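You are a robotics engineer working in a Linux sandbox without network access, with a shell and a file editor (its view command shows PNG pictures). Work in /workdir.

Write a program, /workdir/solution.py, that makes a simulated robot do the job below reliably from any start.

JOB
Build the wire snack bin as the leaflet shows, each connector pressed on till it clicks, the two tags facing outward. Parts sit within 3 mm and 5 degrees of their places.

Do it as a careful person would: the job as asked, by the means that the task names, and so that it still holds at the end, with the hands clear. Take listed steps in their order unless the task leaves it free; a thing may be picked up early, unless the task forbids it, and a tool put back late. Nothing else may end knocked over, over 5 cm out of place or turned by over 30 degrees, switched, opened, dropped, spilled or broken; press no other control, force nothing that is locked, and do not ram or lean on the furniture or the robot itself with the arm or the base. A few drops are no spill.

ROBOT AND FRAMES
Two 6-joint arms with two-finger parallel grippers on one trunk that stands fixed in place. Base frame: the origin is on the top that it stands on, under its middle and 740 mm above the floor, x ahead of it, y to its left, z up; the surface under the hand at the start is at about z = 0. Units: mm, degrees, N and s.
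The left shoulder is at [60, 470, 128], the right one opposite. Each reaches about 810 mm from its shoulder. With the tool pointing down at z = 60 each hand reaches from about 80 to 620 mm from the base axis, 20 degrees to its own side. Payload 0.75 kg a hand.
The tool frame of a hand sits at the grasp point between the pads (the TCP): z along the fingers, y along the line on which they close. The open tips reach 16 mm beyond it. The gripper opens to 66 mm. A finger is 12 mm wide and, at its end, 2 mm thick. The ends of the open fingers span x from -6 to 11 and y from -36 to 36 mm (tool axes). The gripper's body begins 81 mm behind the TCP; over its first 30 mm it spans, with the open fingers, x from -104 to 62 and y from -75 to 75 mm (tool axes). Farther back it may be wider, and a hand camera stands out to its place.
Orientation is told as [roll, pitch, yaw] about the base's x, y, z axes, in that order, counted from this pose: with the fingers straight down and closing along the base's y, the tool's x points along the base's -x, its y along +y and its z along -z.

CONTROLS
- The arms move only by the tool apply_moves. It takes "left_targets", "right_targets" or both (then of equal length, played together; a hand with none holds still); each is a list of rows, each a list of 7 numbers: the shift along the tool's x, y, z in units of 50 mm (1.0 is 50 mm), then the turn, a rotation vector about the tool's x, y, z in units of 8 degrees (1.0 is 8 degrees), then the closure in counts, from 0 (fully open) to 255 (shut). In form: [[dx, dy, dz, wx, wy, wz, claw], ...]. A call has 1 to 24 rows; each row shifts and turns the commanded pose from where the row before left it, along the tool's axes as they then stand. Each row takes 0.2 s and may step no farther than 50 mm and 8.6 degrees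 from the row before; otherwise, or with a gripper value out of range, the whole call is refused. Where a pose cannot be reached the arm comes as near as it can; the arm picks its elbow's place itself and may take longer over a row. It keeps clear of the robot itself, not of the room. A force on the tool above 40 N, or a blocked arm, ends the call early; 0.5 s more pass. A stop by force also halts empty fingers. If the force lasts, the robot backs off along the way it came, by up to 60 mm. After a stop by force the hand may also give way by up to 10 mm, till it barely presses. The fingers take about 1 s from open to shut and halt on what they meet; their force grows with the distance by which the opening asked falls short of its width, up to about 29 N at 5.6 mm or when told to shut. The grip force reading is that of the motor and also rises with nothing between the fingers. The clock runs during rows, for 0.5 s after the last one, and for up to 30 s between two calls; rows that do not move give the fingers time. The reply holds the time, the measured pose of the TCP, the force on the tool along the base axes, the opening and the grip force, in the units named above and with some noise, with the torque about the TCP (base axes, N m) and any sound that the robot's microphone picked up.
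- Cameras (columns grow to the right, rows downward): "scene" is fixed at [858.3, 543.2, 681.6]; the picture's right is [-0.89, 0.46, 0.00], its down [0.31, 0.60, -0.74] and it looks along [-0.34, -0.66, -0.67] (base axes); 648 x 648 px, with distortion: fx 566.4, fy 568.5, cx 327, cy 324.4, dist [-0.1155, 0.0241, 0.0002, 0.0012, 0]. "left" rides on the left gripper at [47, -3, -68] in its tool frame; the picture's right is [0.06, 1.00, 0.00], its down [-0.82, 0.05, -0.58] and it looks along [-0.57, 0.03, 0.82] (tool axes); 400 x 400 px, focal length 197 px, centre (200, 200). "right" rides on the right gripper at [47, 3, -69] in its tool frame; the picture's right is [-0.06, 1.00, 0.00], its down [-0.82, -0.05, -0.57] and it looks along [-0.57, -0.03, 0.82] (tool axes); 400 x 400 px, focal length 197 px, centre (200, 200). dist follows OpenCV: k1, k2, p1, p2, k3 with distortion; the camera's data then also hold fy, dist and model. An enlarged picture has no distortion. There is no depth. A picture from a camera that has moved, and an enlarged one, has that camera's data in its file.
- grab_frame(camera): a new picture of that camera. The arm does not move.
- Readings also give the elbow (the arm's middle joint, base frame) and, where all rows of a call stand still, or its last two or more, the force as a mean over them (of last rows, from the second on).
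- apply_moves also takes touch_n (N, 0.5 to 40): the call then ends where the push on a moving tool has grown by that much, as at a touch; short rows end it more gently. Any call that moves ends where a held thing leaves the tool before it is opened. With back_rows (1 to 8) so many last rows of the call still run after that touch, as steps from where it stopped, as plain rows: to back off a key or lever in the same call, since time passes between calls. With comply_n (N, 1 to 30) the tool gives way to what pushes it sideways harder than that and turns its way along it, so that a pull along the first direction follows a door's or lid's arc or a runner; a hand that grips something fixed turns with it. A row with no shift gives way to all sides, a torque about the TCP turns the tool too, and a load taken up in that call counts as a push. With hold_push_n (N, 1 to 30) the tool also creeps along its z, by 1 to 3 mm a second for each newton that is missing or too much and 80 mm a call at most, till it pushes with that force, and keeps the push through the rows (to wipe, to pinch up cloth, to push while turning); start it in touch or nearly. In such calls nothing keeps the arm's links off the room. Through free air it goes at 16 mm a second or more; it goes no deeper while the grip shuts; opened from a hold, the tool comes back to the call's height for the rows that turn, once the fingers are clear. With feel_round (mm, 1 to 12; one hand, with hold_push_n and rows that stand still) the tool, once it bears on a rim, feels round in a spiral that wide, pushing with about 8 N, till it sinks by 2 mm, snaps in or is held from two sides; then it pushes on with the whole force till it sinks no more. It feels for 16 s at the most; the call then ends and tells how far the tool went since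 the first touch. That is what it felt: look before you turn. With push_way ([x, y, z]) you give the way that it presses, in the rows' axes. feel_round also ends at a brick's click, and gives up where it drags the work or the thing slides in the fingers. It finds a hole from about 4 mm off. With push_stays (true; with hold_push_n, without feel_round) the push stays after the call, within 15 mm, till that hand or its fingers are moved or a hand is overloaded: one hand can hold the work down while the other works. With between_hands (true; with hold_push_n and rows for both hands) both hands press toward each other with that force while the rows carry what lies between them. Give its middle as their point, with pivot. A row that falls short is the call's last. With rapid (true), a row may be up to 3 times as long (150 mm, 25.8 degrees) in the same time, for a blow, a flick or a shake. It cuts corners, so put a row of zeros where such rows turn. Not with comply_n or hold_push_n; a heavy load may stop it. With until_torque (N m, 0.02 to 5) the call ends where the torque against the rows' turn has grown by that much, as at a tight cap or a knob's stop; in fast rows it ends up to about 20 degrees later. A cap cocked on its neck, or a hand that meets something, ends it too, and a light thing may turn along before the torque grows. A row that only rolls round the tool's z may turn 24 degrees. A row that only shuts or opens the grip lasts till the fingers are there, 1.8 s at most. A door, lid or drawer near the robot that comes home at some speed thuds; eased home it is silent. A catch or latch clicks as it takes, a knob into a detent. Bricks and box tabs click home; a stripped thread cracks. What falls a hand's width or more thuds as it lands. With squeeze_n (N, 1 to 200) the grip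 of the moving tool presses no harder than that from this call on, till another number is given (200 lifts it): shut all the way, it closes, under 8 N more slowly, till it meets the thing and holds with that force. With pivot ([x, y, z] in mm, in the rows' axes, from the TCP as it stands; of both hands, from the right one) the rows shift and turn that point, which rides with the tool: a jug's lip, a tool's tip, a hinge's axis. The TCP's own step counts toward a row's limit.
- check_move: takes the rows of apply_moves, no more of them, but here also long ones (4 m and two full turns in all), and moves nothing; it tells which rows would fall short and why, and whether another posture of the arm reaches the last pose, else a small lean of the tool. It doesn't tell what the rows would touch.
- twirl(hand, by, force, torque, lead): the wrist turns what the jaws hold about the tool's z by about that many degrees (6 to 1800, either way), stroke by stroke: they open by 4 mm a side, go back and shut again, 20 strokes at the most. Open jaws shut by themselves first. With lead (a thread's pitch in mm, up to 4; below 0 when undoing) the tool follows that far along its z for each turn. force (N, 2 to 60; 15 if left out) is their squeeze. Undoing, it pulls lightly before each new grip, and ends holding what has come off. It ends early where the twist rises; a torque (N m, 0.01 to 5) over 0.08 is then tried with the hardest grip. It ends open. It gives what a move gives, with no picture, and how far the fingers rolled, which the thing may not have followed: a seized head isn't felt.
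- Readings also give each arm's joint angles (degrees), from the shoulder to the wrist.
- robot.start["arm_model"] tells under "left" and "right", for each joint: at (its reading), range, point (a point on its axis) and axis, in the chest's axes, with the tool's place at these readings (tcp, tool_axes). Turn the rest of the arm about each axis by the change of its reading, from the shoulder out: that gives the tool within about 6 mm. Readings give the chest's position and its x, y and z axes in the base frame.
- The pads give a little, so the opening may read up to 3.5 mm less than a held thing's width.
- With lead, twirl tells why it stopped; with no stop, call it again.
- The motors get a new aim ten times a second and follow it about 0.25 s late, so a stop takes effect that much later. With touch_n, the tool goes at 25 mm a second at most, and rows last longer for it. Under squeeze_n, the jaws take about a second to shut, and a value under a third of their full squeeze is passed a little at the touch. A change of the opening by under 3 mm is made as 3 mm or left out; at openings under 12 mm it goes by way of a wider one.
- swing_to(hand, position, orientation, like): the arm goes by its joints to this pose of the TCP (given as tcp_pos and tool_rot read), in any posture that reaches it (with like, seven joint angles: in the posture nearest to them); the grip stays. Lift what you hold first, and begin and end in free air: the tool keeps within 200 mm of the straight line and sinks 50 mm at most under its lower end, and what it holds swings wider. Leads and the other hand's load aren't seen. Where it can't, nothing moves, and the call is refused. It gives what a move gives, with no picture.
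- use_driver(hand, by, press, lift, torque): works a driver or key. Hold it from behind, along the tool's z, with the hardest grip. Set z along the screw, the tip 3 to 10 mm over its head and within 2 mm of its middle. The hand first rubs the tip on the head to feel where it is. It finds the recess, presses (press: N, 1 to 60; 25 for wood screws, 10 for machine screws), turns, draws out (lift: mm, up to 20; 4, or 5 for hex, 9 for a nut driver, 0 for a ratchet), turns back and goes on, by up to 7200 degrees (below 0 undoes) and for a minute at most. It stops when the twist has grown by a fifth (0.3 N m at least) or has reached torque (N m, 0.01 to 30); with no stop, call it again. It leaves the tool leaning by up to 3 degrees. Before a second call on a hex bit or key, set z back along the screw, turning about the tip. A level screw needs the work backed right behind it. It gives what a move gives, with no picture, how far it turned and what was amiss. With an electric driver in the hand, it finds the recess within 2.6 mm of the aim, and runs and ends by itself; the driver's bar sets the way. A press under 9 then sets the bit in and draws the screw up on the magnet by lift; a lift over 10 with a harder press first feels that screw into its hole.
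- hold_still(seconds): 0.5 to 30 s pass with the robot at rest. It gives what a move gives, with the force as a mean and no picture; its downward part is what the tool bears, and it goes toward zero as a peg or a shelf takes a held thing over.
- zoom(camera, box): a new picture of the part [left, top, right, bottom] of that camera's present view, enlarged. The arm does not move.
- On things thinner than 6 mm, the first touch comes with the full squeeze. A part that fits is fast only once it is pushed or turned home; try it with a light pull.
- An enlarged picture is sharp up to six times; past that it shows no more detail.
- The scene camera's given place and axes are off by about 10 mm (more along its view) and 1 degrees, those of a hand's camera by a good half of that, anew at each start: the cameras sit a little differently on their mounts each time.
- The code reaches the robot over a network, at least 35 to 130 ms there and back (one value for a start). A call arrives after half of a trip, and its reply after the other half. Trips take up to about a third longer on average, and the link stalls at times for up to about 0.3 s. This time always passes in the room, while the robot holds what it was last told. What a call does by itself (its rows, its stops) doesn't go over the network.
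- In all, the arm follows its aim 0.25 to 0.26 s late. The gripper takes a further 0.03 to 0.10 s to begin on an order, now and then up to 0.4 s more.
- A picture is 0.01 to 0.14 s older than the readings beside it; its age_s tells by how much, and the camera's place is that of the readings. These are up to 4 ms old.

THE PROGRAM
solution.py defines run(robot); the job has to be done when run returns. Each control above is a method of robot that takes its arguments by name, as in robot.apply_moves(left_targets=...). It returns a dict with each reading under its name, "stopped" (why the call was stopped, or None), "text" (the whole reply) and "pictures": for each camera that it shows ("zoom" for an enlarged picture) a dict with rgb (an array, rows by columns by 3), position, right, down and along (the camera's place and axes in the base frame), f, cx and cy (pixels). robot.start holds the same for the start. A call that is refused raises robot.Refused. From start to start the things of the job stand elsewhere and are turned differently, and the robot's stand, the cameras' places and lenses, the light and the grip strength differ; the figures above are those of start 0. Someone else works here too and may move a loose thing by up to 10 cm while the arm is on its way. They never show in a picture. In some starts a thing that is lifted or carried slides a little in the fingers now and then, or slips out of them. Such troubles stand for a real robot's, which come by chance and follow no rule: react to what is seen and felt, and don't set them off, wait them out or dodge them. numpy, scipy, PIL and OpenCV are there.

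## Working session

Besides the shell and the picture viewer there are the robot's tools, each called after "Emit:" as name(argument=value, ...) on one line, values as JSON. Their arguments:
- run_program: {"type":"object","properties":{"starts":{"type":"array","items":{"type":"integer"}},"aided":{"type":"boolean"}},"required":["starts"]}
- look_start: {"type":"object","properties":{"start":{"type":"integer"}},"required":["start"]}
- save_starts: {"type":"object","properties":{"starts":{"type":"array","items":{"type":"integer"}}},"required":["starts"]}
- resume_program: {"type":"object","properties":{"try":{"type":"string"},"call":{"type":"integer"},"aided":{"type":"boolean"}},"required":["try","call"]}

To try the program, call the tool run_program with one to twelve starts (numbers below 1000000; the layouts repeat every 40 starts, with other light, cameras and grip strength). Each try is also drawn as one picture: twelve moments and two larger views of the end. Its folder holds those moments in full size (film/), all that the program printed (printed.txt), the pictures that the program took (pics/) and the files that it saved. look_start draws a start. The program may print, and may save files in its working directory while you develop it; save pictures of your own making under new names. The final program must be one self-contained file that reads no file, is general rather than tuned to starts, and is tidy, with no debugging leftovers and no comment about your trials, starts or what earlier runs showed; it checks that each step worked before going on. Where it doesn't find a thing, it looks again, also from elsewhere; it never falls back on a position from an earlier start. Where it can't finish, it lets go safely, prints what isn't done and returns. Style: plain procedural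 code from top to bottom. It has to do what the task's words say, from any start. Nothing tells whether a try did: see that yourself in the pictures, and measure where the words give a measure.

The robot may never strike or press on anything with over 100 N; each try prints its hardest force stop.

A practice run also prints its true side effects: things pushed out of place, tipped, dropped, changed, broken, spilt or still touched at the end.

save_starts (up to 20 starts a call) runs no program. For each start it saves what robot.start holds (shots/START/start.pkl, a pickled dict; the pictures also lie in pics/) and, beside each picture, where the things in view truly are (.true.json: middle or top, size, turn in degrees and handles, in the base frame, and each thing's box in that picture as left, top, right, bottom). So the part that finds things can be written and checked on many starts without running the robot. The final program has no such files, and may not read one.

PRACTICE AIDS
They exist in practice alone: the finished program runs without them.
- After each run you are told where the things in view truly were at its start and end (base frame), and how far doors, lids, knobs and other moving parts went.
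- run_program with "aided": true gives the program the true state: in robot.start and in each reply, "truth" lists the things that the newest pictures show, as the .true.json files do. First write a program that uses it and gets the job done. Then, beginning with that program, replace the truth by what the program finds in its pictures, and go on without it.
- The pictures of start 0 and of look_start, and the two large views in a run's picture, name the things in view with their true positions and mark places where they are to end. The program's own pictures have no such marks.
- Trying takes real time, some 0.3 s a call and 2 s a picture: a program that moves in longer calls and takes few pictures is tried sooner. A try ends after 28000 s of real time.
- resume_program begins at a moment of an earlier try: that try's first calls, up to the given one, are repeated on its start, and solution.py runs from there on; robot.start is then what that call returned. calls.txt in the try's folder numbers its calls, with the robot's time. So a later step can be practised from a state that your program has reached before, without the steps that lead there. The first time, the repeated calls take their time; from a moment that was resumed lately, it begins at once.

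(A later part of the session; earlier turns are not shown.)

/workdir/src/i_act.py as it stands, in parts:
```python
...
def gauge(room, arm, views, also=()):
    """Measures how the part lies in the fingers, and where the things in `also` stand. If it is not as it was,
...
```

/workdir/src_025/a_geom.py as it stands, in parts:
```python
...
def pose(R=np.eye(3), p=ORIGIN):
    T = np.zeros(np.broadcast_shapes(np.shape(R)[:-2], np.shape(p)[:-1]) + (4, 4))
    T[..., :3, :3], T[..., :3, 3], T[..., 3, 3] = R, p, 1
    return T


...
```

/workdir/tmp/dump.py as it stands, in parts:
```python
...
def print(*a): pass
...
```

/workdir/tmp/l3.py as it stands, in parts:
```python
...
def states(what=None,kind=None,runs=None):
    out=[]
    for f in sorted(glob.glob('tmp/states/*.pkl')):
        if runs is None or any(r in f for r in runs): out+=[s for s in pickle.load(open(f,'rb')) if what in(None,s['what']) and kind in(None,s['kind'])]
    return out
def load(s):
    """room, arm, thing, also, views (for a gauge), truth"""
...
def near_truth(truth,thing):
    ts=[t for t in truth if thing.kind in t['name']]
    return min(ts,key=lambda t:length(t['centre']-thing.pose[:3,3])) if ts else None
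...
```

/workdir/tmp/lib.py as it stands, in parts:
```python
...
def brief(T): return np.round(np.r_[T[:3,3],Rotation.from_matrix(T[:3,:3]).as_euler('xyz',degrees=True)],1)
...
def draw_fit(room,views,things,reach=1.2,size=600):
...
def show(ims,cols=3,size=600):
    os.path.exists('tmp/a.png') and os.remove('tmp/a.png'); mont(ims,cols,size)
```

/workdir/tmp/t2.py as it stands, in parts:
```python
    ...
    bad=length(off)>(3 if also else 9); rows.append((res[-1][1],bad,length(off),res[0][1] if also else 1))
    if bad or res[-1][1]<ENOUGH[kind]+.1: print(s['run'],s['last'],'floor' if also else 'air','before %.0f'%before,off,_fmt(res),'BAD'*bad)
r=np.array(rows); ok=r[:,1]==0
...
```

```bash
cd /workdir && cat src/i_act.py
```

```text
# ------------------------------------------------------------------ looking closely

HELD = {"grid": (5, 1.5, 5, 2.5, 5, 2.5), "connector": (2, 2, 2, 0.7, 0.7, 1.2), "tag": (4, 4, 4, 5, 5, 5)}
AT_REST = {"grid": (2, 2, 1, 2, 1, 1), "connector": (6, 6, 3, 3, 3, 3), "tag": (5, 5, 5, 4, 4, 4)}
SPAN = {"grid": 100, "connector": 55, "tag": 60}  # how much of the surroundings a close look takes in
ENOUGH = {"grid": 0.7, "connector": 0.5, "tag": 0.4}  # the share of a part's marks that has to fit
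CELLS = [shift(x, 0, z) for x in (-22.4, 0, 22.4) for z in (-22.4, 0, 22.4) if x or z]


def views_of(room, arm, middle, half):
    """Pictures of a spot: from this hand, the scene camera and the other hand, as far as they face it."""
    return [look(room, camera, middle, half) for camera in (arm.side, "scene", other_arm(room, arm).side)
            if unit(carry(inverse(eye_of(room, camera)), middle))[2] > 0.72]


def fits(thing, shown, share):
    return shown >= 15 and share >= ENOUGH.get(thing.kind, 0.6)


def confirm(thing, shown, share):
    log("  seen", thing.kind, shown, share, brief(thing.pose), true_of(thing))
    if not fits(thing, shown, share):
        raise Setback(f"the {thing.kind} is not where it should be")


def go_and_see(room, thing):
    """Takes the nearest empty hand to where its camera has a close, slanting look at the thing."""
    middle, near = thing.pose[:3, 3], 85 + SPAN[thing.kind]
    arm = min(room.arms.values(), key=lambda arm: (arm.held is not None, length(middle - SHOULDER[arm.side])))
    park(room, other_arm(room, arm))
    options = viewpoints(room, arm, middle, near, near + 100)
    if len(options):
        sights = carry(forward(arm.side, options), arm.mount[:3, 3]) - middle
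        hidden = depths(solids_of(others(room, thing), opaque_only=True), middle, unit(sights), -8).min(axis=0) < near
        cost = 3 * hidden + 4 * np.abs(unit(sights)[:, 2] - 0.55) + np.abs(options - arm.q).max(axis=1) / 100
        travel(room, arm, options[np.argmin(cost + room.chance.uniform(0, room.unrest, len(cost)))], FULL_OPENING)
    return arm


def inspect(room, thing):
    """A close look at a connector or a tag tells how it is turned."""
    arm = go_and_see(room, thing)
    views = [look(room, camera, thing.pose[:3, 3], 55) for camera in (arm.side, "scene")]
    if thing.kind == "connector":
        locate(room, views, thing, (6, 6, 4, 6, 6, 0.1))
        confirm(thing, *fit_connector(room, views, thing, (6, 6, 4, 6, 6), arm.side))
    else:
        pixels = patches(views[0], thing.word)
        if not len(pixels) or place_tag(room, views, thing, pixels[0], arm.side) < 0.66:
            raise Setback("the tag is not where it should be")


def ways_to_slide(arm):
    """How a held part may have moved: between the pads, and a grid also round a wire that they pinch."""
    pads = arm.tool @ shift(z=PAD)
    x, z, swung = every(np.arange(-12, 13, 2), np.arange(-12, 13, 2), np.arange(-40, 41, 2.5))
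    ways = [pose(about(1, swung), np.c_[x, 0 * x, z])]
    for wire in arm.grip[:3, :3].T[::2] if arm.held.kind == "grid" else ():
        ways.append(pose(Rotation.from_rotvec(np.outer(np.arange(-25, 25, 0.5), wire), degrees=True).as_matrix()))
    return [pads @ way @ inverse(pads) for way in ways]


def gauge(room, arm, views, also=()):
    """Measures how the part lies in the fingers, and where the things in `also` stand. If it is not as it was,
    the ways in which it may have slid are tried, and for a grid whether it is a whole cell off."""
    thing, good = arm.held, ENOUGH[arm.held.kind] + 0.2
    for each in also:
        confirm(each, *locate(room, views, each))
    posed = [thing, *also, *views]
    first, trials = [each.pose for each in posed], []

    def adopt(poses):
        for each, T in zip(posed, poses):
            move_thing(room, each, T)

    def attempt(poses, aligned):
        adopt(poses)
        if aligned:
            align(room, views, thing, 4.5 if also else 9)
        shown, share = fit(room, views, [thing, *also], [HELD[thing.kind]] + [RESTING] * len(also),
                           (3, 2, 1.2) if aligned else (5, 2.5, 1.2), views[0].camera)[0]
        trials.append((share, shown, [each.pose for each in posed]))
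        trials.sort(key=lambda trial: -trial[0])

    attempt(first, False)
    if trials[0][0] < good:
        attempt(first, True)
    if trials[0][0] < good:
        adopt(first)
        for slides in 2 * ways_to_slide(arm):
            thing.pose = best_pose(room, views, thing, slides @ thing.pose)
        attempt([thing.pose] + first[1:], True)
        attempt(trials[0][2], True)
    if trials[0][0] < good and thing.kind == "grid":
        near = trials[0][2][0]
        for cell in CELLS:
            attempt([near @ cell] + first[1:], True)
    share, shown, poses = trials[0]
    adopt(poses)
    log("  trials", len(trials), [t[0] for t in trials[:4]], "grip change", step_of(inverse(arm.grip) @ inverse(arm.tool) @ thing.pose) / TO_RADIANS, [step_of(inverse(v.taken_at) @ v.pose)[:3] for v in views])
    confirm(thing, shown, share)
    arm.grip = inverse(arm.tool) @ thing.pose


# ------------------------------------------------------------------ handling the parts

EMPTY = 0.3  # below this opening there is nothing between the fingers


def take_hold(room, thing, hold):
    """The last stretch to a grasp, along the fingers, and the pinch."""
    arm, T = hold.arm, thing.pose @ hold.tool
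    way = T[:3, 2]
    glide(room, arm, T @ shift(z=-24))
    settle(room, arm, T @ shift(z=-16), way, across=1.2, along=4)
    if ease_to(room, arm, T @ shift(z=-hold.sink / 2), way, step=6) > 3:
        raise Setback(f"the {arm.side} hand meets something")
    settle(room, arm, T @ shift(z=-hold.sink / 2), way, across=1.0, along=1.5, tries=4)
    if hold.sink:
        ease_to(room, arm, T @ shift(z=hold.sink), way, step=2.5, limit=4)
        relax(room, arm)
    set_fingers(room, arm, 0)
    log("  shut", arm.width, "for", hold.width, miss(arm, T, ORIGIN))
    if arm.width < EMPTY or abs(arm.width - hold.width) > 2.5:
        raise Setback(f"the fingers do not have the {thing.kind} as they should")
    x, _, z = (inverse(arm.tool) @ T)[:3, 3]
    arm.held, arm.grip = thing, shift(x, 0, z) @ inverse(hold.tool)
    thing.base = thing.seat = None


def let_go(room, arm, opening):
    relax(room, arm)
    arm.held = None
    set_fingers(room, arm, opening)
    glide(room, arm, arm.tool @ shift(z=-18))
    glide(room, arm, arm.tool @ shift(z=18 - BACK_OFF))


def pick_up(room, thing, step):
    arm = step.arm
    park(room, other_arm(room, arm))
    travel(room, arm, joints_for(arm.side, thing.pose @ step.tool @ shift(z=-BACK_OFF)), step.opening)
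    views = views_of(room, arm, thing.pose[:3, 3], SPAN[thing.kind])
    if thing.base is room.rack:
        confirm(room.rack, *locate(room, views, room.rack))
        confirm(thing, *fit(room, views, [thing, room.rack], [AT_REST["grid"], RESTING], (2, 1.2), arm.side)[0])
    else:
        confirm(thing, *locate(room, views, thing, AT_REST[thing.kind]))
    take_hold(room, thing, step)
    if ease_to(room, arm, shift(z=LIFT) @ arm.tool, EZ, step=12, near=3, limit=14) > 8:
        raise Setback(f"the {thing.kind} does not come free")


def hand_over(room, thing, step):
    giver = holder_of(room, thing)
    taker = other_arm(room, giver)
    park(room, taker)
    travel(room, giver, joints_for(giver.side, step.place @ inverse(giver.grip)))
    gauge(room, giver, views_of(room, giver, thing.pose[:3, 3], SPAN[thing.kind]))
    travel(room, taker, joints_for(taker.side, thing.pose @ step.next.tool @ shift(z=-BACK_OFF)), step.next.opening)
    gauge(room, giver, views_of(room, taker, thing.pose[:3, 3], SPAN[thing.kind]))
    take_hold(room, thing, step.next)
    let_go(room, giver, step.opening)
    park(room, giver)


def put_down(room, thing, step):
    arm, T = step.arm, step.place @ inverse(step.arm.grip)
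    park(room, other_arm(room, arm))
    travel(room, arm, joints_for(arm.side, shift(z=LIFT) @ T))
    gauge(room, arm, views_of(room, arm, thing.pose[:3, 3], SPAN[thing.kind]))
    T = step.place @ inverse(arm.grip)
    glide(room, arm, shift(z=12) @ T)
    ease_to(room, arm, shift(z=-0.5) @ T, -EZ, step=4, limit=4)
    let_go(room, arm, step.opening)


def roomy_approach(room, arm, T):
    """Joint angles a little above T, to the side that has the most room."""
    ways = np.vstack([about(2, np.arange(0, 360, 30)) @ (34, 0, 22), 40 * EZ])
    q = joints_for(arm.side, pose(p=np.array([0.3, 0.65, 1])[:, None, None] * ways) @ T, joints_for(arm.side, T))
    cost = posture_cost(q).max(axis=0)
    fair = np.isfinite(cost)
    if not fair.any():
        raise Setback(f"the {arm.side} arm cannot reach that far")
    cost[fair] -= np.minimum(clearance(room, arm, q[:, fair], bulk(arm)), 24).sum(axis=0) / 6
    return q[-1, np.argmin(cost)]


def off_seat(room, thing, seat):
    """Shift (the floor's axes) and angle between a part and its seat."""
    far, wide = apart(room.floor.pose @ seat.place @ thing.shape.alike, thing.pose)
    return carry(inverse(room.floor.pose), thing.pose[:3, 3]) - seat.place[:3, 3], wide.min()


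def fit_in(room, thing, step):
    """Lowers the part onto its seat. A tag comes from outside, so that its long leg leads it onto the wire."""
    arm, floor, drop = step.arm, room.floor, DROP[thing.kind]
    place = inverse(floor.pose) @ shift(z=-drop) @ step.place
    outside, inside = (5.0, 0.8) if thing.kind == "tag" else (0.0, 0.0)

    def tool_at(height, inward=0.0):
        return floor.pose @ shift(0, inward, height) @ place @ inverse(arm.grip)

    def check():
        middle = thing.pose[:3, 3] - 25 * EZ * (thing.kind == "grid")
        gauge(room, arm, views_of(room, arm, middle, SPAN[thing.kind] + 15), [floor])
        return carry(inverse(arm.tool), thing.pose[:3, 3] - 56 * EZ * (thing.kind == "grid"))

    park(room, other_arm(room, arm))
    travel(room, arm, roomy_approach(room, arm, tool_at(HOVER, -outside)))
    lowest = check()
    for _ in range(3):
        glide(room, arm, tool_at(HOVER + 2, -outside))
        settle(room, arm, tool_at(HOVER, -outside), -EZ, lowest, across=1.0)
        lowest = check()
        settle(room, arm, tool_at(HOVER - 2, inside), -EZ, lowest)
        left = ease_to(room, arm, tool_at(drop - 1, inside), -EZ, lowest, step=2.5, limit=6)
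        relax(room, arm)
        lowest = check()
        off, angle = off_seat(room, thing, step.seat)
        log("  lowered", left, off, angle)
        if length(off[:2]) < 2.5 and off[2] < drop + 3 and angle < (2.5 if thing.kind == "grid" else 8):
            let_go(room, arm, step.opening)
            thing.pose, thing.base, thing.seat = floor.pose @ place, floor, step.seat
            return check_seated(room, arm, thing)
        ease_to(room, arm, shift(z=HOVER - off[2]) @ arm.tool, EZ, step=8, near=2)
    raise Setback(f"the {thing.kind} does not go onto its seat")


def sits_right(room, arm, thing):
    """Looks whether a part is on its seat; a connector that has not clicked may stand higher."""
    views = views_of(room, arm, thing.pose[:3, 3], SPAN[thing.kind] + 15)
    confirm(room.floor, *locate(room, views, room.floor))
    thing.pose = room.floor.pose @ thing.seat.place
    shown, share = fit(room, views, [thing, room.floor], [(2, 2, 3, 2, 2, 2), RESTING], (4, 2, 1.2), views[0].camera)[0]
    off, angle = off_seat(room, thing, thing.seat)
    high = 8.0 if thing.kind == "connector" and not thing.clicked else 0.0
    log("  seated", thing.kind, shown, share, off, angle, true_of(thing))
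    return fits(thing, shown, share) and length(off - np.clip(off[2], 0, high) * EZ) < 2.8 and angle < 4.5 + high


def check_seated(room, arm, thing):
    """A part that does not seem to sit right gets a second look from close by."""
    if not sits_right(room, arm, thing) and not sits_right(room, go_and_see(room, thing), thing):
        thing.base = thing.seat = None
        raise Setback(f"a {thing.kind} does not sit right")


def press_home(room, connector):
    """Presses on a connector, over the grids that carry it, harder and harder till it clicks."""
    options, place = grasps_for(room, "press"), connector.seat.place
    spot = shift(*(-5.5 * np.sign(place[:2, 3])), 10) @ place
    _, arm, number = best_hold(room, options, [room.floor.pose @ spot], LIFT)
    if arm is None:
        raise Setback("no hand reaches the connector's top")
    tool = spot @ shift(z=-PRESS_GAP) @ options.pose[number]
    tip = carry(inverse(tool), spot[:3, 3])
    park(room, other_arm(room, arm))
    travel(room, arm, joints_for(arm.side, shift(z=LIFT) @ room.floor.pose @ tool))
    if not sits_right(room, arm, connector):
        raise Setback("the connector does not sit right")
    T, clicks = room.floor.pose @ tool, room.clicks
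    glide(room, arm, shift(z=14) @ T)
    settle(room, arm, shift(z=10) @ T, -EZ, tip, across=1.0)
    ease_to(room, arm, shift(z=-4) @ T, -EZ, tip, step=3, limit=4)
    try:
        for force in (10, 14, 17, 20, 23, 26, 29, 31, 33, 35, 36):
            if room.clicks == clicks and length(miss(arm, T, tip)[:2]) < 8:
                push(room, arm, T, -force * EZ)
                log("  push", force, arm.force, miss(arm, T, tip))
    finally:
        connector.clicked = room.clicks > clicks
    relax(room, arm)
    glide(room, arm, shift(z=LIFT) @ arm.tool)
    if not connector.clicked:
        raise Setback("the connector does not click")


def bring(room, thing, seat):
    """Takes a part to its seat, hold by hold."""
    actions = {"pick": pick_up, "hand over": hand_over, "put down": put_down, "fit": fit_in}
    for _ in range(9):
        if thing.kind != "grid" and holder_of(room, thing) is None and thing.seat is None:
            inspect(room, thing)
        step = plan(room, thing, seat)
        log("STEP", step.action, thing.kind, step.arm.side)
        actions[step.action](room, thing, step)
        if thing.seat is seat:
            return
    raise Setback(f"the {thing.kind} does not get to its seat")


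def slide_floor(room, goal):
    """Takes the floor by a foot and slides it to the goal."""
    floor, grasps, start = room.floor, grasps_for(room, "connector"), room.floor.pose
    feet = [shift(x, y, 12) for x, y in FEET]
    options = [best_hold(room, grasps, [start @ foot, goal @ foot], 10) for foot in feet]
    best = np.argmin([option[0] + abs(x) / 200 for option, (x, _) in zip(options, FEET)])
    _, arm, number = options[best]
    if arm is None:
        raise Setback("no hand reaches a foot of the floor")
    hold = hold_of(grasps, arm, number)
    hold.tool = feet[best] @ hold.tool
    log("STEP slide", arm.side, FEET[best], brief(start @ hold.tool))
    park(room, other_arm(room, arm))
    travel(room, arm, joints_for(arm.side, start @ hold.tool @ shift(z=-BACK_OFF)), hold.opening)
    confirm(floor, *locate(room, views_of(room, arm, carry(start, feet[best][:3, 3] / 2), 150), floor))
    take_hold(room, floor, hold)
    arm.held = None
    grasped = arm.tool
    for share in (0.25, 0.5, 0.75, 1):
        glide(room, arm, blend(start, goal, share) @ inverse(start) @ grasped)
    move_thing(room, floor, pose(goal[:3, :3], goal[:3, 3] + (floor.pose - start)[:3, 3]))
    let_go(room, arm, hold.opening)
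    park(room, arm)
```

```bash
cd /workdir && cat src/j_main.py exp/devlog.py exp/e13.py tmp/lib.py tmp/dump.py
```

```text
# ------------------------------------------------------------------ after a setback

PARTS = ("grid", "connector", "tag")


def forget(room, thing):
    log("FORGET", thing.kind, brief(thing.pose))
    room.things = others(room, thing)


def back_away(room, arm):
    """Takes the hand out of whatever it was doing: upward with a load, else along its fingers."""
    if arm.held is not None and arm.width < EMPTY:
        forget(room, arm.held)
        arm.held = None
    if clearance(room, arm, arm.q, bulk(arm)) < 15:
        relax(room, arm)
        if arm.held is not None:
            glide(room, arm, shift(z=LIFT) @ arm.tool)
        else:
            let_go(room, arm, arm.opening or min(arm.width + 14, FULL_OPENING))


def set_aside(room, arm):
    """Lowers what the hand holds onto a free part of the table till it touches, and lets go."""
    thing, load = arm.held, bulk(arm)
    x, y, tilt = every(range(270, 600, 30), range(-600, 610, 30), (5, 25, 45))
    spots = np.c_[x, y, 0 * x]
    tools = tool_pose(spots, bearing(spots - SHOULDER[arm.side]), tilt)
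    tools[:, 2, 3] = LIFT - (carry(tools, load[:, :3])[..., 2] - load[:, 3]).min(axis=1)
    q = joints_for(arm.side, tools)
    space = gaps(solids_of(others(room, thing)), np.c_[carry(tools, arm.grip[:3, 3])[:, :2], 0 * x + 10, 0 * x], 130, False)
    cost = posture_cost(q) + (130 - space) / 20 + np.abs(y - arm.tool[1, 3]) / 400 + room.chance.uniform(0, room.unrest, len(x))
    best = np.argsort(cost)[:min(np.isfinite(cost).sum(), 40)]
    park(room, other_arm(room, arm))
    travel(room, arm, q[best[np.argmin(cost[best] + crowding(clearance(room, arm, q[best], load) / 4))]])
    ease_to(room, arm, shift(z=-LIFT - 15) @ arm.tool, -EZ, step=4, limit=4)
    let_go(room, arm, min(arm.width + 20, FULL_OPENING))
    forget(room, thing)


def find_floor_again(room):
    """Gives how far the floor is from where it was."""
    known = room.floor.pose
    find_big(room, room.floor, bearing(known[:3, 0]) + np.arange(-60, 61, 2), known[:3, 3], (130, 130), 0.65)
    return sum(apart(known, room.floor.pose))


def is_there(room, thing):
    """Whether a loose part is still where it was."""
    known = thing.pose
    view = look(room, "scene", known[:3, 3], SPAN[thing.kind])
    if thing.kind == "tag":
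        return tag_scores(room, [view], thing, known[None])[0] > 0.5
    if thing.base is room.rack:
        locate(room, [view], room.rack)
    shown, share = fit(room, [view], [thing], [AT_REST[thing.kind]], (4, 2, 1.2))[0]
    log("  there?", thing.kind, shown, share, brief(thing.pose))
    return shown < 15 or fits(thing, shown, share)


def take_stock(room):
    """Clears the view, and finds out where the floor and the parts are now."""
    for arm in sorted(room.arms.values(), key=lambda arm: arm.held is not None):
        back_away(room, arm)
    for arm in sorted(room.arms.values(), key=lambda arm: arm.held is not None):
        park(room, arm)
    if find_floor_again(room) > 12:
        room.floor_placed = False
    for thing in list(room.things):
        if thing.seat is not None and not any(part.clicked and part.seat.stage >= thing.seat.stage for part in room.things if part.seat):
            check_seated(room, room.arms["left"], thing)
        elif thing.kind in PARTS and thing.seat is None and holder_of(room, thing) is None and not is_there(room, thing):
            forget(room, thing)
    find_small_things(room)


# ------------------------------------------------------------------ the job


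def place_floor(room):
    """Settles where the bin is built and which side is its front."""
    goal, flip = place_for_floor(room)
    if sum(apart(goal, room.floor.pose)) > 1:
        slide_floor(room, goal)
        find_floor_again(room)
    room.floor.pose = room.floor.pose @ flip
    board = things_of(room, "board")[0].pose[:3, 3]
    room.seats = sorted(room.seats, key=lambda seat: (seat.stage, -length(carry(room.floor.pose, seat.place[:3, 3]) - board)))
    room.floor_placed = True


def open_seats(room):
    parts = [part_on(room, seat) for seat in room.seats]
    return [seat for seat, part in zip(room.seats, parts) if part is None or (part.kind == "connector" and not part.clicked)]


def choose_part(room, seat):
    """The part in a hand, else the one that is easiest to pick up."""
    spare = [thing for thing in things_of(room, seat.kind)
             if thing.word == seat.word and (thing.seat is None or (thing.kind == "connector" and not thing.clicked))]
    for arm in room.arms.values():
        if any(arm.held is thing for thing in spare):
            return arm.held
        if arm.held is not None:
            set_aside(room, arm)
    if not spare:
        raise Setback(f"a {seat.kind} is not to be found")
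    return min(spare, key=lambda thing: best_hold(room, grasps_for(room, seat.kind), [thing.pose], LIFT, [thing])[0])


def fill(room, seat):
    if part_on(room, seat) is None:
        bring(room, choose_part(room, seat), seat)
    if seat.kind == "connector":
        press_home(room, part_on(room, seat))


def prepare(room):
    room.things, room.margin = [], 45.0
    survey(room)
    checkpoint(room, "surveyed")
    calibrate(room)
    room.margin = 22.0
    find_small_things(room)
    room.prepared = True
    checkpoint(room, "calibrated")


def build(room):
    """Fills the seats that are still open, in the leaflet's order, and looks the bin over."""
    if not room.floor_placed:
        place_floor(room)
    while open_seats(room):
        seat = open_seats(room)[0]
        fill(room, seat)
        room.unrest = 0.0
        checkpoint(room, seat.kind)
    for arm in room.arms.values():
        park(room, arm)
    for seat in room.seats:
        check_seated(room, room.arms["left"], part_on(room, seat))


def finish(room):
    """Leaves the hands empty and clear."""
    for arm in sorted(room.arms.values(), key=lambda arm: arm.held is not None):
        try:
            back_away(room, arm)
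            if arm.held is not None:
                set_aside(room, arm)
            park(room, arm)
        except Setback as setback:
            print(f"The {arm.side} hand could not be put away: {setback}.")


def work(room):
    """Goes on after each setback, choosing its grasps more freely, till the bin stands or nothing helps."""
    for attempt in range(25):
        try:
            if not room.prepared:
                prepare(room)
            elif attempt:
                take_stock(room)
            return build(room)
        except Setback as setback:
            log("SETBACK", setback)
            print(f"Setback: {setback}.")
            room.unrest += 0.6
            checkpoint(room, "setback")
            if room.unrest > 4:
                return

# ---- development logging
import pickle, time as _time, os as _os, traceback as _tb, base64 as _b64
LOG = []
_logf = open('log.txt', 'w')
_t0 = _time.time()
def _fmt(x):
    if isinstance(x, np.ndarray): return np.round(x, 1).tolist() if x.dtype.kind == 'f' else x.tolist()
    if isinstance(x, (float, np.floating)): return round(float(x), 2)
    if isinstance(x, (list, tuple)): return [_fmt(y) for y in x]
    return x
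def log(*a):
    print(f'[{len(LOG)-1}|{_time.time()-_t0:.0f}|{_time.process_time():.0f}]', *[_fmt(x) for x in a], file=_logf, flush=True)
def brief(T):
    return np.round(np.r_[T[:3, 3], Rotation.from_matrix(T[:3, :3]).as_euler('xyz', degrees=True)], 1)
class Logged:
    def __init__(self, robot):
        self.r = robot; self.start = robot.start; self.Refused = robot.Refused
        LOG.append(('start', {}, self.strip(robot.start)))
    def strip(self, r):
        d = {k: v for k, v in r.items() if k not in ('pictures', 'text')}
        d['text'] = ''
        d['pictures'] = {c: {k: v for k, v in p.items() if k != 'rgb'} for c, p in r.get('pictures', {}).items()}
        return d
    def __getattr__(self, name):
        f = getattr(self.r, name)
        def call(**k):
            try: r = f(**k)
            except self.Refused as e:
                log('REFUSED', name, str(e)); raise
            LOG.append((name, k, self.strip(r)))
            if name not in ('zoom', 'grab_frame'):
                x = [l for l in r['text'].split('\n') if l and not l.startswith(('time', 'left_', 'right_', 'chest', 'left joints allow', 'right joints allow'))]
                if x: log('  TEXT', name, x)
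            return r
        return call
def save_log():
    pickle.dump(LOG, open('log.pkl', 'wb'))
def checkpoint(room, name=''):
    """Saves the room, so that a try can be resumed from here."""
    d = {k: v for k, v in vars(room).items() if k not in ('robot', 'lenses', 'grasps')}
    shapes = [t.shape for t in room.things]
    for t in room.things: t.shape = None
    pickle.dump(d, open(f'room_{len(LOG)-1:04d}.pkl', 'wb'))
    for t, s in zip(room.things, shapes): t.shape = s
    log('CHECKPOINT', name)
def true_of(thing):
    """The truth nearest to a thing, from the newest picture (aided runs only)."""
    for l in LOG[::-1]:
        if l[2].get('truth') and l[2]['pictures']:
            ts = [t for t in l[2]['truth'] if thing.kind in t['name']]
            if not ts: return None
            t = min(ts, key=lambda t: np.linalg.norm(t['centre'] - thing.pose[:3, 3]))
            return ['off', thing.pose[:3, 3] - t['centre'], 'yaw', bearing(thing.pose[:3, 0]), t['yaw'], 'tilt', np.degrees(np.arccos(min(1, thing.pose[2, 2]))), t['tilt']]
def restored(robot):
    import zlib
    room = SimpleNamespace(**pickle.loads(zlib.decompress(_b64.b64decode(SAVED))))
    room.robot, room.grasps = Logged(robot), {}
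    for t in room.things: t.shape = SHAPES[t.kind]
    room.lenses = {c: room.robot.grab_frame(camera=c)['pictures'][c] for c in ('scene', 'left', 'right')}
    LOG[0][2]['pictures'] = {c: {k: v for k, v in p.items() if k != 'rgb'} for c, p in room.lenses.items()}
    checkpoint(room, 'calibrated (restored)')
    return room

def run(robot):
    try:
        room = restored(robot) if SAVED else new_room(Logged(robot))
        if SAVED and room.unrest: take_stock(room)
        work(room)
        finish(room)
        log("END", [(s.kind, s.word) for s in open_seats(room)])
    except Exception:
        log(_tb.format_exc())
    finally:
        save_log()
import pickle,sys,glob,json,time,os
sys.path.insert(0,'/workdir/tmp'); from mont import mont
for _f in sorted(glob.glob('/workdir/src/*.py')): exec(compile(open(_f).read(),_f,'exec'))
np.set_printoptions(precision=1,suppress=True,linewidth=200)
def brief(T): return np.round(np.r_[T[:3,3],Rotation.from_matrix(T[:3,:3]).as_euler('xyz',degrees=True)],1)
def _fmt(x):
    if isinstance(x, np.ndarray): return np.round(x, 1).tolist() if x.dtype.kind == 'f' else x.tolist()
    if isinstance(x, (float, np.floating)): return round(float(x), 2)
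    if isinstance(x, (list, tuple)): return [_fmt(y) for y in x]
    return x
QUIET=[False]
def log(*a):
    if not QUIET[0]: print(*[_fmt(x) for x in a])
def load_pic(f):
    j=json.load(open(f[:-4]+'.json')); j['rgb']=cv2.imread(f)[:,:,::-1].copy(); return j
def load_run(run):
    L=pickle.load(open(run+'/log.pkl','rb'))
    files=sorted(glob.glob(run+'/pics/*.png'),key=lambda f:int(f.split('/')[-1].split('_')[0]))
    idx=[i for i,l in enumerate(L) if i and l[2]['pictures']]
    return L,dict(zip(idx,files[len(files)-len(idx):]))
def fake_room(start):
    room=SimpleNamespace(robot=None,arms={s:new_arm(start,s) for s in SIDES},clicks=0,things=[],scene_pose=camera_pose(start['pictures']['scene']),white={},chance=np.random.default_rng(0),margin=22,lenses=start['pictures'])
    take_in(room,start); return room
def grep_log(t):
    pass
def draw(room,view,things,k=1,all_marks=False):
    im=cv2.resize(np.clip(view.rgb[:,:,::-1],0,255).astype(np.uint8),None,fx=k,fy=k,interpolation=cv2.INTER_CUBIC)
    solids=solids_of(others(room,*things)+list(things),True)
    for t in things:
        m=moved_marks(t.pose,marks_of(room,t,things)); m=m[visible(view,m,solids)]
        for a,b in zip(project(view,m[:,AT]-m[:,ALONG])[0],project(view,m[:,AT]+m[:,ALONG])[0]):
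            cv2.line(im,tuple((((a+.5)*k-.5)*16).astype(int)),tuple((((b+.5)*k-.5)*16).astype(int)),(0,255,0),1,cv2.LINE_AA,4)
    return im
import warnings; warnings.simplefilter('ignore')
def true_of(t): return ''
def checkpoint(room,name=''): pass
class Replay:
    class Refused(Exception): pass
    def __init__(s,run,at):
        s.L,s.files=load_run(run); s.at=at; s.start=s.L[0][2]
        for l in open(run+'/log.txt'):
            if '  TEXT ' in l: s.L[int(l[1:l.index('|')])][2]['text']=l
        for c in s.start['pictures']: s.start['pictures'][c]['rgb']=np.zeros((648 if c=='scene' else 400,)*2+(3,),np.uint8)
    def __getattr__(s,name):
        def call(**k):
            if s.at+1>=len(s.L) or s.L[s.at+1][0]!=name: raise EOFError(f'{s.at+1}: {name}')
            s.at+=1; r=s.L[s.at][2]
            for c in r['pictures']: r['pictures'][c]['rgb']=cv2.imread(s.files[s.at])[:,:,::-1].copy()
            return r
        return call
def room_at(run,n):
    """The room of the last checkpoint up to call n, with a replaying robot."""
    run='runs/'+run; f=[f for f in sorted(glob.glob(run+'/room_*.pkl')) if int(f[-8:-4])<=n][-1]
    room=SimpleNamespace(**pickle.load(open(f,'rb'))); room.robot=Replay(run,int(f[-8:-4])); room.lenses=room.robot.start['pictures']; room.grasps={}
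    for t in room.things: t.shape=SHAPES[t.kind]
    return room
def views_at(room,first,last):
    """Replays the readings up to these calls and gives their pictures as views."""
    R=room.robot; out=[]
    for i in range(R.at+1,last+1):
        name,k,r=R.L[i]
        if name=='zoom':
            if i>=first: R.at=i-1; out.append(new_view(room,k['camera'],R.zoom()['pictures']['zoom']))
        elif 'left_tcp_pos' in r: take_in(room,r)
    R.at=last; return out
def draw_fit(room,views,things,reach=1.2,size=600):
    ims=[]; S=observe(room,views,things,[marks_of(room,t,things) for t in things],reach)
    for v,view in enumerate(views):
        k=size/view.size; im=cv2.resize(np.clip(view.rgb[:,:,::-1],0,255).astype(np.uint8),(size,size),interpolation=cv2.INTER_CUBIC)
        for s in S:
            if s.view==v:
                px,sc=project(view,carry(things[s.thing].pose,s.points)); err=((s.found-px)*s.across).sum(1); ok=s.counts&(np.abs(err)<np.maximum(.55*sc,.7))
                for p,o in zip(px,ok): cv2.circle(im,tuple((((p+.5)*k-.5)*16).astype(int)),24,(0,255,0) if o else (0,0,255),-1,cv2.LINE_AA,4)
        ims.append(im)
    return ims
def show(ims,cols=3,size=600):
    os.path.exists('tmp/a.png') and os.remove('tmp/a.png'); mont(ims,cols,size)
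# replays runs with the code they ran with and saves the state before each look: dump.py SRC RUN...
import sys
_l=open('tmp/lib.py').read().replace('/workdir/src/*.py',f'/workdir/{sys.argv[1]}/*.py'); exec(_l)
QUIET[0]=True; os.makedirs('tmp/states',exist_ok=True); OUT=[]; GR={}
def save(room,what,arm,thing,also,nviews):
    d={k:v for k,v in vars(room).items() if k not in('robot','lenses','grasps')}; shapes=[t.shape for t in room.things]
    for t in room.things: t.shape=None
    OUT.append(dict(what=what,kind=thing.kind,run=RUN,last=room.robot.at,n=nviews,blob=pickle.dumps((d,arm,thing,list(also)))))
    for t,s in zip(room.things,shapes): t.shape=s
_g=gauge
def gauge(room,arm,views,also=()): save(room,'gauge',arm,arm.held,also,len(views)); _g(room,arm,views,also)
_s=sits_right
def sits_right(room,arm,thing): save(room,'seated',arm,thing,(),0); return _s(room,arm,thing)
_gs=go_and_see
def go_and_see(room,thing):
    arm=_gs(room,thing)
    if thing.seat is None: save(room,'inspect',arm,thing,(),0)
    return arm
_print=print
def print(*a): pass
for RUN in sys.argv[2:]:
    OUT=[]; n=[int(l[1:l.index('|')]) for l in open(f'runs/{RUN}/log.txt') if 'CHECKPOINT calibrated' in l][0]
    room=room_at(RUN,n); room.grasps=GR
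    try: work(room)
    except EOFError as e: _print('END',e)
    _print(RUN,room.robot.at,len(room.robot.L),len(OUT)); pickle.dump(OUT,open(f'tmp/states/{RUN}.pkl','wb'))
```

```bash
cd /workdir && sed -i "s/'BAD'\*bad/'BAD'*int(bad)/" tmp/t2.py && ls tmp/states && (timeout 550 python3 tmp/t2.py grid 0 > tmp/o1.txt 2>&1 & timeout 550 python3 tmp/t2.py grid 1 > tmp/o2.txt 2>&1; wait); tail -40 tmp/o1.txt; echo; tail -40 tmp/o2.txt
```

```text
025_start11.pkl
025_start15.pkl
025_start18.pkl
025_start19.pkl
025_start4.pkl
025_start7.pkl
025_start11 434 air before 4 [15.8 -1.9 33.3] [[55, 0.89]] BAD
025_start15 276 air before 4 [ 4.6 -9.4 -1.1] [[238, 0.92]] BAD
025_start15 511 air before 17 [-4.4 -2.2 10.3] [[220, 0.88]] BAD
025_start15 571 floor before 17 [-5.2 -0.7 -0.3] [[1106, 0.92], [147, 0.97]] BAD
025_start15 674 floor before 24 [-0.1  0.6 -0.4] [[1158, 0.93], [117, 0.78]] 
025_start15 696 floor before 24 [-0.2  0.7 -0.2] [[1170, 0.93], [109, 0.8]] 
025_start15 719 floor before 23 [ -0.3   3.6 -23.9] [[1162, 0.93], [99, 0.82]] BAD
025_start15 792 floor before 23 [  0.    3.9 -24. ] [[1156, 0.91], [92, 0.85]] BAD
025_start15 872 floor before 24 [ 0.9 -1.5 23. ] [[1172, 0.9], [111, 0.79]] BAD
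025_start15 881 floor before 23 [22.6  3.5 -0.8] [[1197, 0.91], [122, 0.69]] BAD
025_start15 956 air before 25 [  0.7  -2.8 -14.7] [[257, 0.8]] BAD
025_start15 989 air before 32 [-5.6 13.9 10.4] [[240, 0.7]] BAD
025_start18 161 floor before 22 [1.5 0.4 8.5] [[252, 0.98], [51, 0.92]] BAD
025_start18 171 floor before 13 [3.9 5.8 4.2] [[406, 0.98], [25, 0.96]] BAD
025_start18 183 floor before 14 [5.3 9.4 3.9] [[381, 0.98], [25, 0.96]] BAD
025_start18 193 floor before 19 [ -3.8  -6.8 -23.4] [[376, 0.98], [22, 1.0]] BAD
025_start18 205 floor before 20 [ 8.8 19.7 -9.5] [[363, 0.99], [30, 0.9]] BAD
025_start18 209 floor before 27 [  2.7   5.2 -26. ] [[402, 0.96], [28, 1.0]] BAD
025_start18 224 floor before 36 [  4.6   9.8 -23.2] [[419, 0.95], [35, 0.91]] BAD
025_start18 257 floor before 47 [-3.3 -6.7 -7. ] [[429, 0.98], [39, 1.0]] BAD
025_start18 285 floor before 46 [ -5.   -1.9 -32. ] [[418, 0.99], [45, 0.8]] BAD
025_start18 313 floor before 40 [3.  6.6 8. ] [[416, 0.97], [23, 0.91]] BAD
025_start18 341 floor before 40 [ -6.  -16.9   5. ] [[425, 0.97], [33, 0.7]] BAD
025_start18 373 air before 29 [ 6.1 -2.2  7. ] [[59, 0.98]] BAD
025_start4 192 floor before 2 [-0.6  0.4 -0.7] [[622, 0.94], [111, 0.77]] 
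025_start4 375 floor before 5 [-0.8 -2.9  0.1] [[742, 0.97], [131, 0.85]] BAD
025_start7 367 floor before 6 [-0.3  1.6  3.1] [[801, 0.94], [189, 0.89]] BAD
025_start7 528 floor before 4 [ -0.2   0.1 -22.5] [[1163, 0.89], [106, 0.85]] BAD
188 bad 25 share pct [0.77, 0.84, 0.91, 0.96] floor [0.88, 0.89, 0.94] 284s

025_start11 127 floor before 6 [ 3.5 -1.4  0.2] [[414, 0.98], [209, 0.96]] BAD
025_start11 216 floor before 3 [-2.9  0.7 -6.8] [[777, 0.98], [203, 0.93]] BAD
025_start11 260 floor before 4 [-1.  -4.1 -3. ] [[852, 0.96], [212, 0.98]] BAD
025_start15 85 floor before 4 [4.4 0.4 2.7] [[668, 1.0], [159, 0.97]] BAD
025_start15 174 floor before 5 [-0.9 -3.6 -0.2] [[376, 0.97], [216, 0.93]] BAD
025_start15 276 air before 4 [  5.5 -11.8  -1.2] [[239, 0.91]] BAD
025_start15 410 floor before 5 [-0.1 -3.2  0.7] [[830, 0.91], [133, 0.89]] BAD
025_start19 311 air before 6 [-8.2  4.   8.7] [[212, 0.95]] BAD
025_start19 354 floor before 7 [ 1.1 -7.9 -0.7] [[827, 0.89], [173, 0.95]] BAD
025_start4 114 floor before 3 [-0.9  0.  -0. ] [[603, 0.96], [106, 0.68]] 
025_start4 170 floor before 2 [-1.2  0.5  1.3] [[595, 0.96], [86, 0.79]] 
025_start4 192 floor before 2 [-0.6  0.4 -0.7] [[628, 0.92], [114, 0.8]] 
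025_start4 409 floor before 4 [-1.1 -6.7 -1.4] [[1470, 0.95], [141, 0.91]] BAD
025_start7 129 floor before 4 [-1.2 -2.  -8.9] [[470, 0.99], [243, 0.98]] BAD
025_start7 528 floor before 4 [ -0.4  -0.8 -22.2] [[1168, 0.89], [106, 0.86]] BAD
139 bad 12 share pct [0.68, 0.84, 0.92, 0.96] floor [0.86, 0.89, 0.95] 269s
```

```bash
cd /workdir && cat > tmp/t3.py <<'E'
# t3.py RUN:CALL ... : overlays of the gauge
exec(open('tmp/l3.py').read())
ims=[]
for a in sys.argv[1:]:
    run,call=a.split(':')
    s=[s for s in states('gauge',None,[run+'.']) if s['last']==int(call)][0]
    room,arm,g,also,views,truth=load(s); t=near_truth(truth,g)
    print(a,'truth',t['centre'],'before',brief(g.pose), 'grip', brief(arm.grip))
    try: gauge(room,arm,views,also)
    except Setback as e: print(e)
    print('  off',g.pose[:3,3]-t['centre'])
    x=draw_fit(room,views,[g]+also); ims+=x+[np.zeros_like(x[0])]*(3-len(x))
show(ims)
E
python3 tmp/t3.py 025_start18:161 025_start7:528 025_start11:434
```

```text
025_start18:161 truth [640.0, 45.0, 107.0] before [632.2  24.2 106.7 111.6 -89.7 -45.7] grip [   0.9  -56.    14.1 -107.     0.    90. ]
  seen floor 252 0.98 [517.7, -8.5, 0.3, 0.1, 0.1, -113.7] 
  trials 1 [0.92] grip change [9.4, -2.5, -22.7, -0.1, -2.1, -0.7] [[0.3, -0.0, 0.2], [-1.0, -0.5, -1.5]]
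  seen grid 51 0.92 [643.8, 43.9, 116.1, 156.0, -87.6, -90.2] 
  off [ 3.8 -1.1  9.1]
025_start7:528 truth [520.0, 131.0, 84.0] before [ 523.5  131.4   84.2 -179.8   -0.2 -162.3] grip [24.8  0.2 38.  -0.9 32.   0.4]
  seen floor 1163 0.89 [482.5, 52.2, 0.4, 0.1, -0.0, -162.1] 
  trials 12 [0.85, 0.85, 0.84, 0.84] grip change [0.2, 0.1, 22.4, 0.0, -0.3, 0.5] [[-0.0, -0.1, 0.0], [-0.9, 3.3, -0.3], [0.5, 1.9, -0.4]]
  seen grid 106 0.85 [523.3, 131.3, 61.8, -179.8, 0.2, -162.8] 
  off [  3.3   0.3 -22.2]
025_start11:434 truth [428.0, -3.0, 293.0] before [ 431.3   -3.9  290.9 -152.1   28.3  123.6] grip [  12.7    0.3   45.8 -179.1  -59.1   -1.1]
  trials 12 [0.89, 0.88, 0.85, 0.82] grip change [-23.6, -4.1, -28.9, -0.8, 1.5, 0.4] [[0.2, 0.0, 0.0], [1.2, 0.0, -0.4], [3.0, -0.2, -0.1]]
  seen grid 55 0.89 [443.8, -4.9, 326.3, -153.4, 27.2, 122.4] 
  off [15.8 -1.9 33.3]
```

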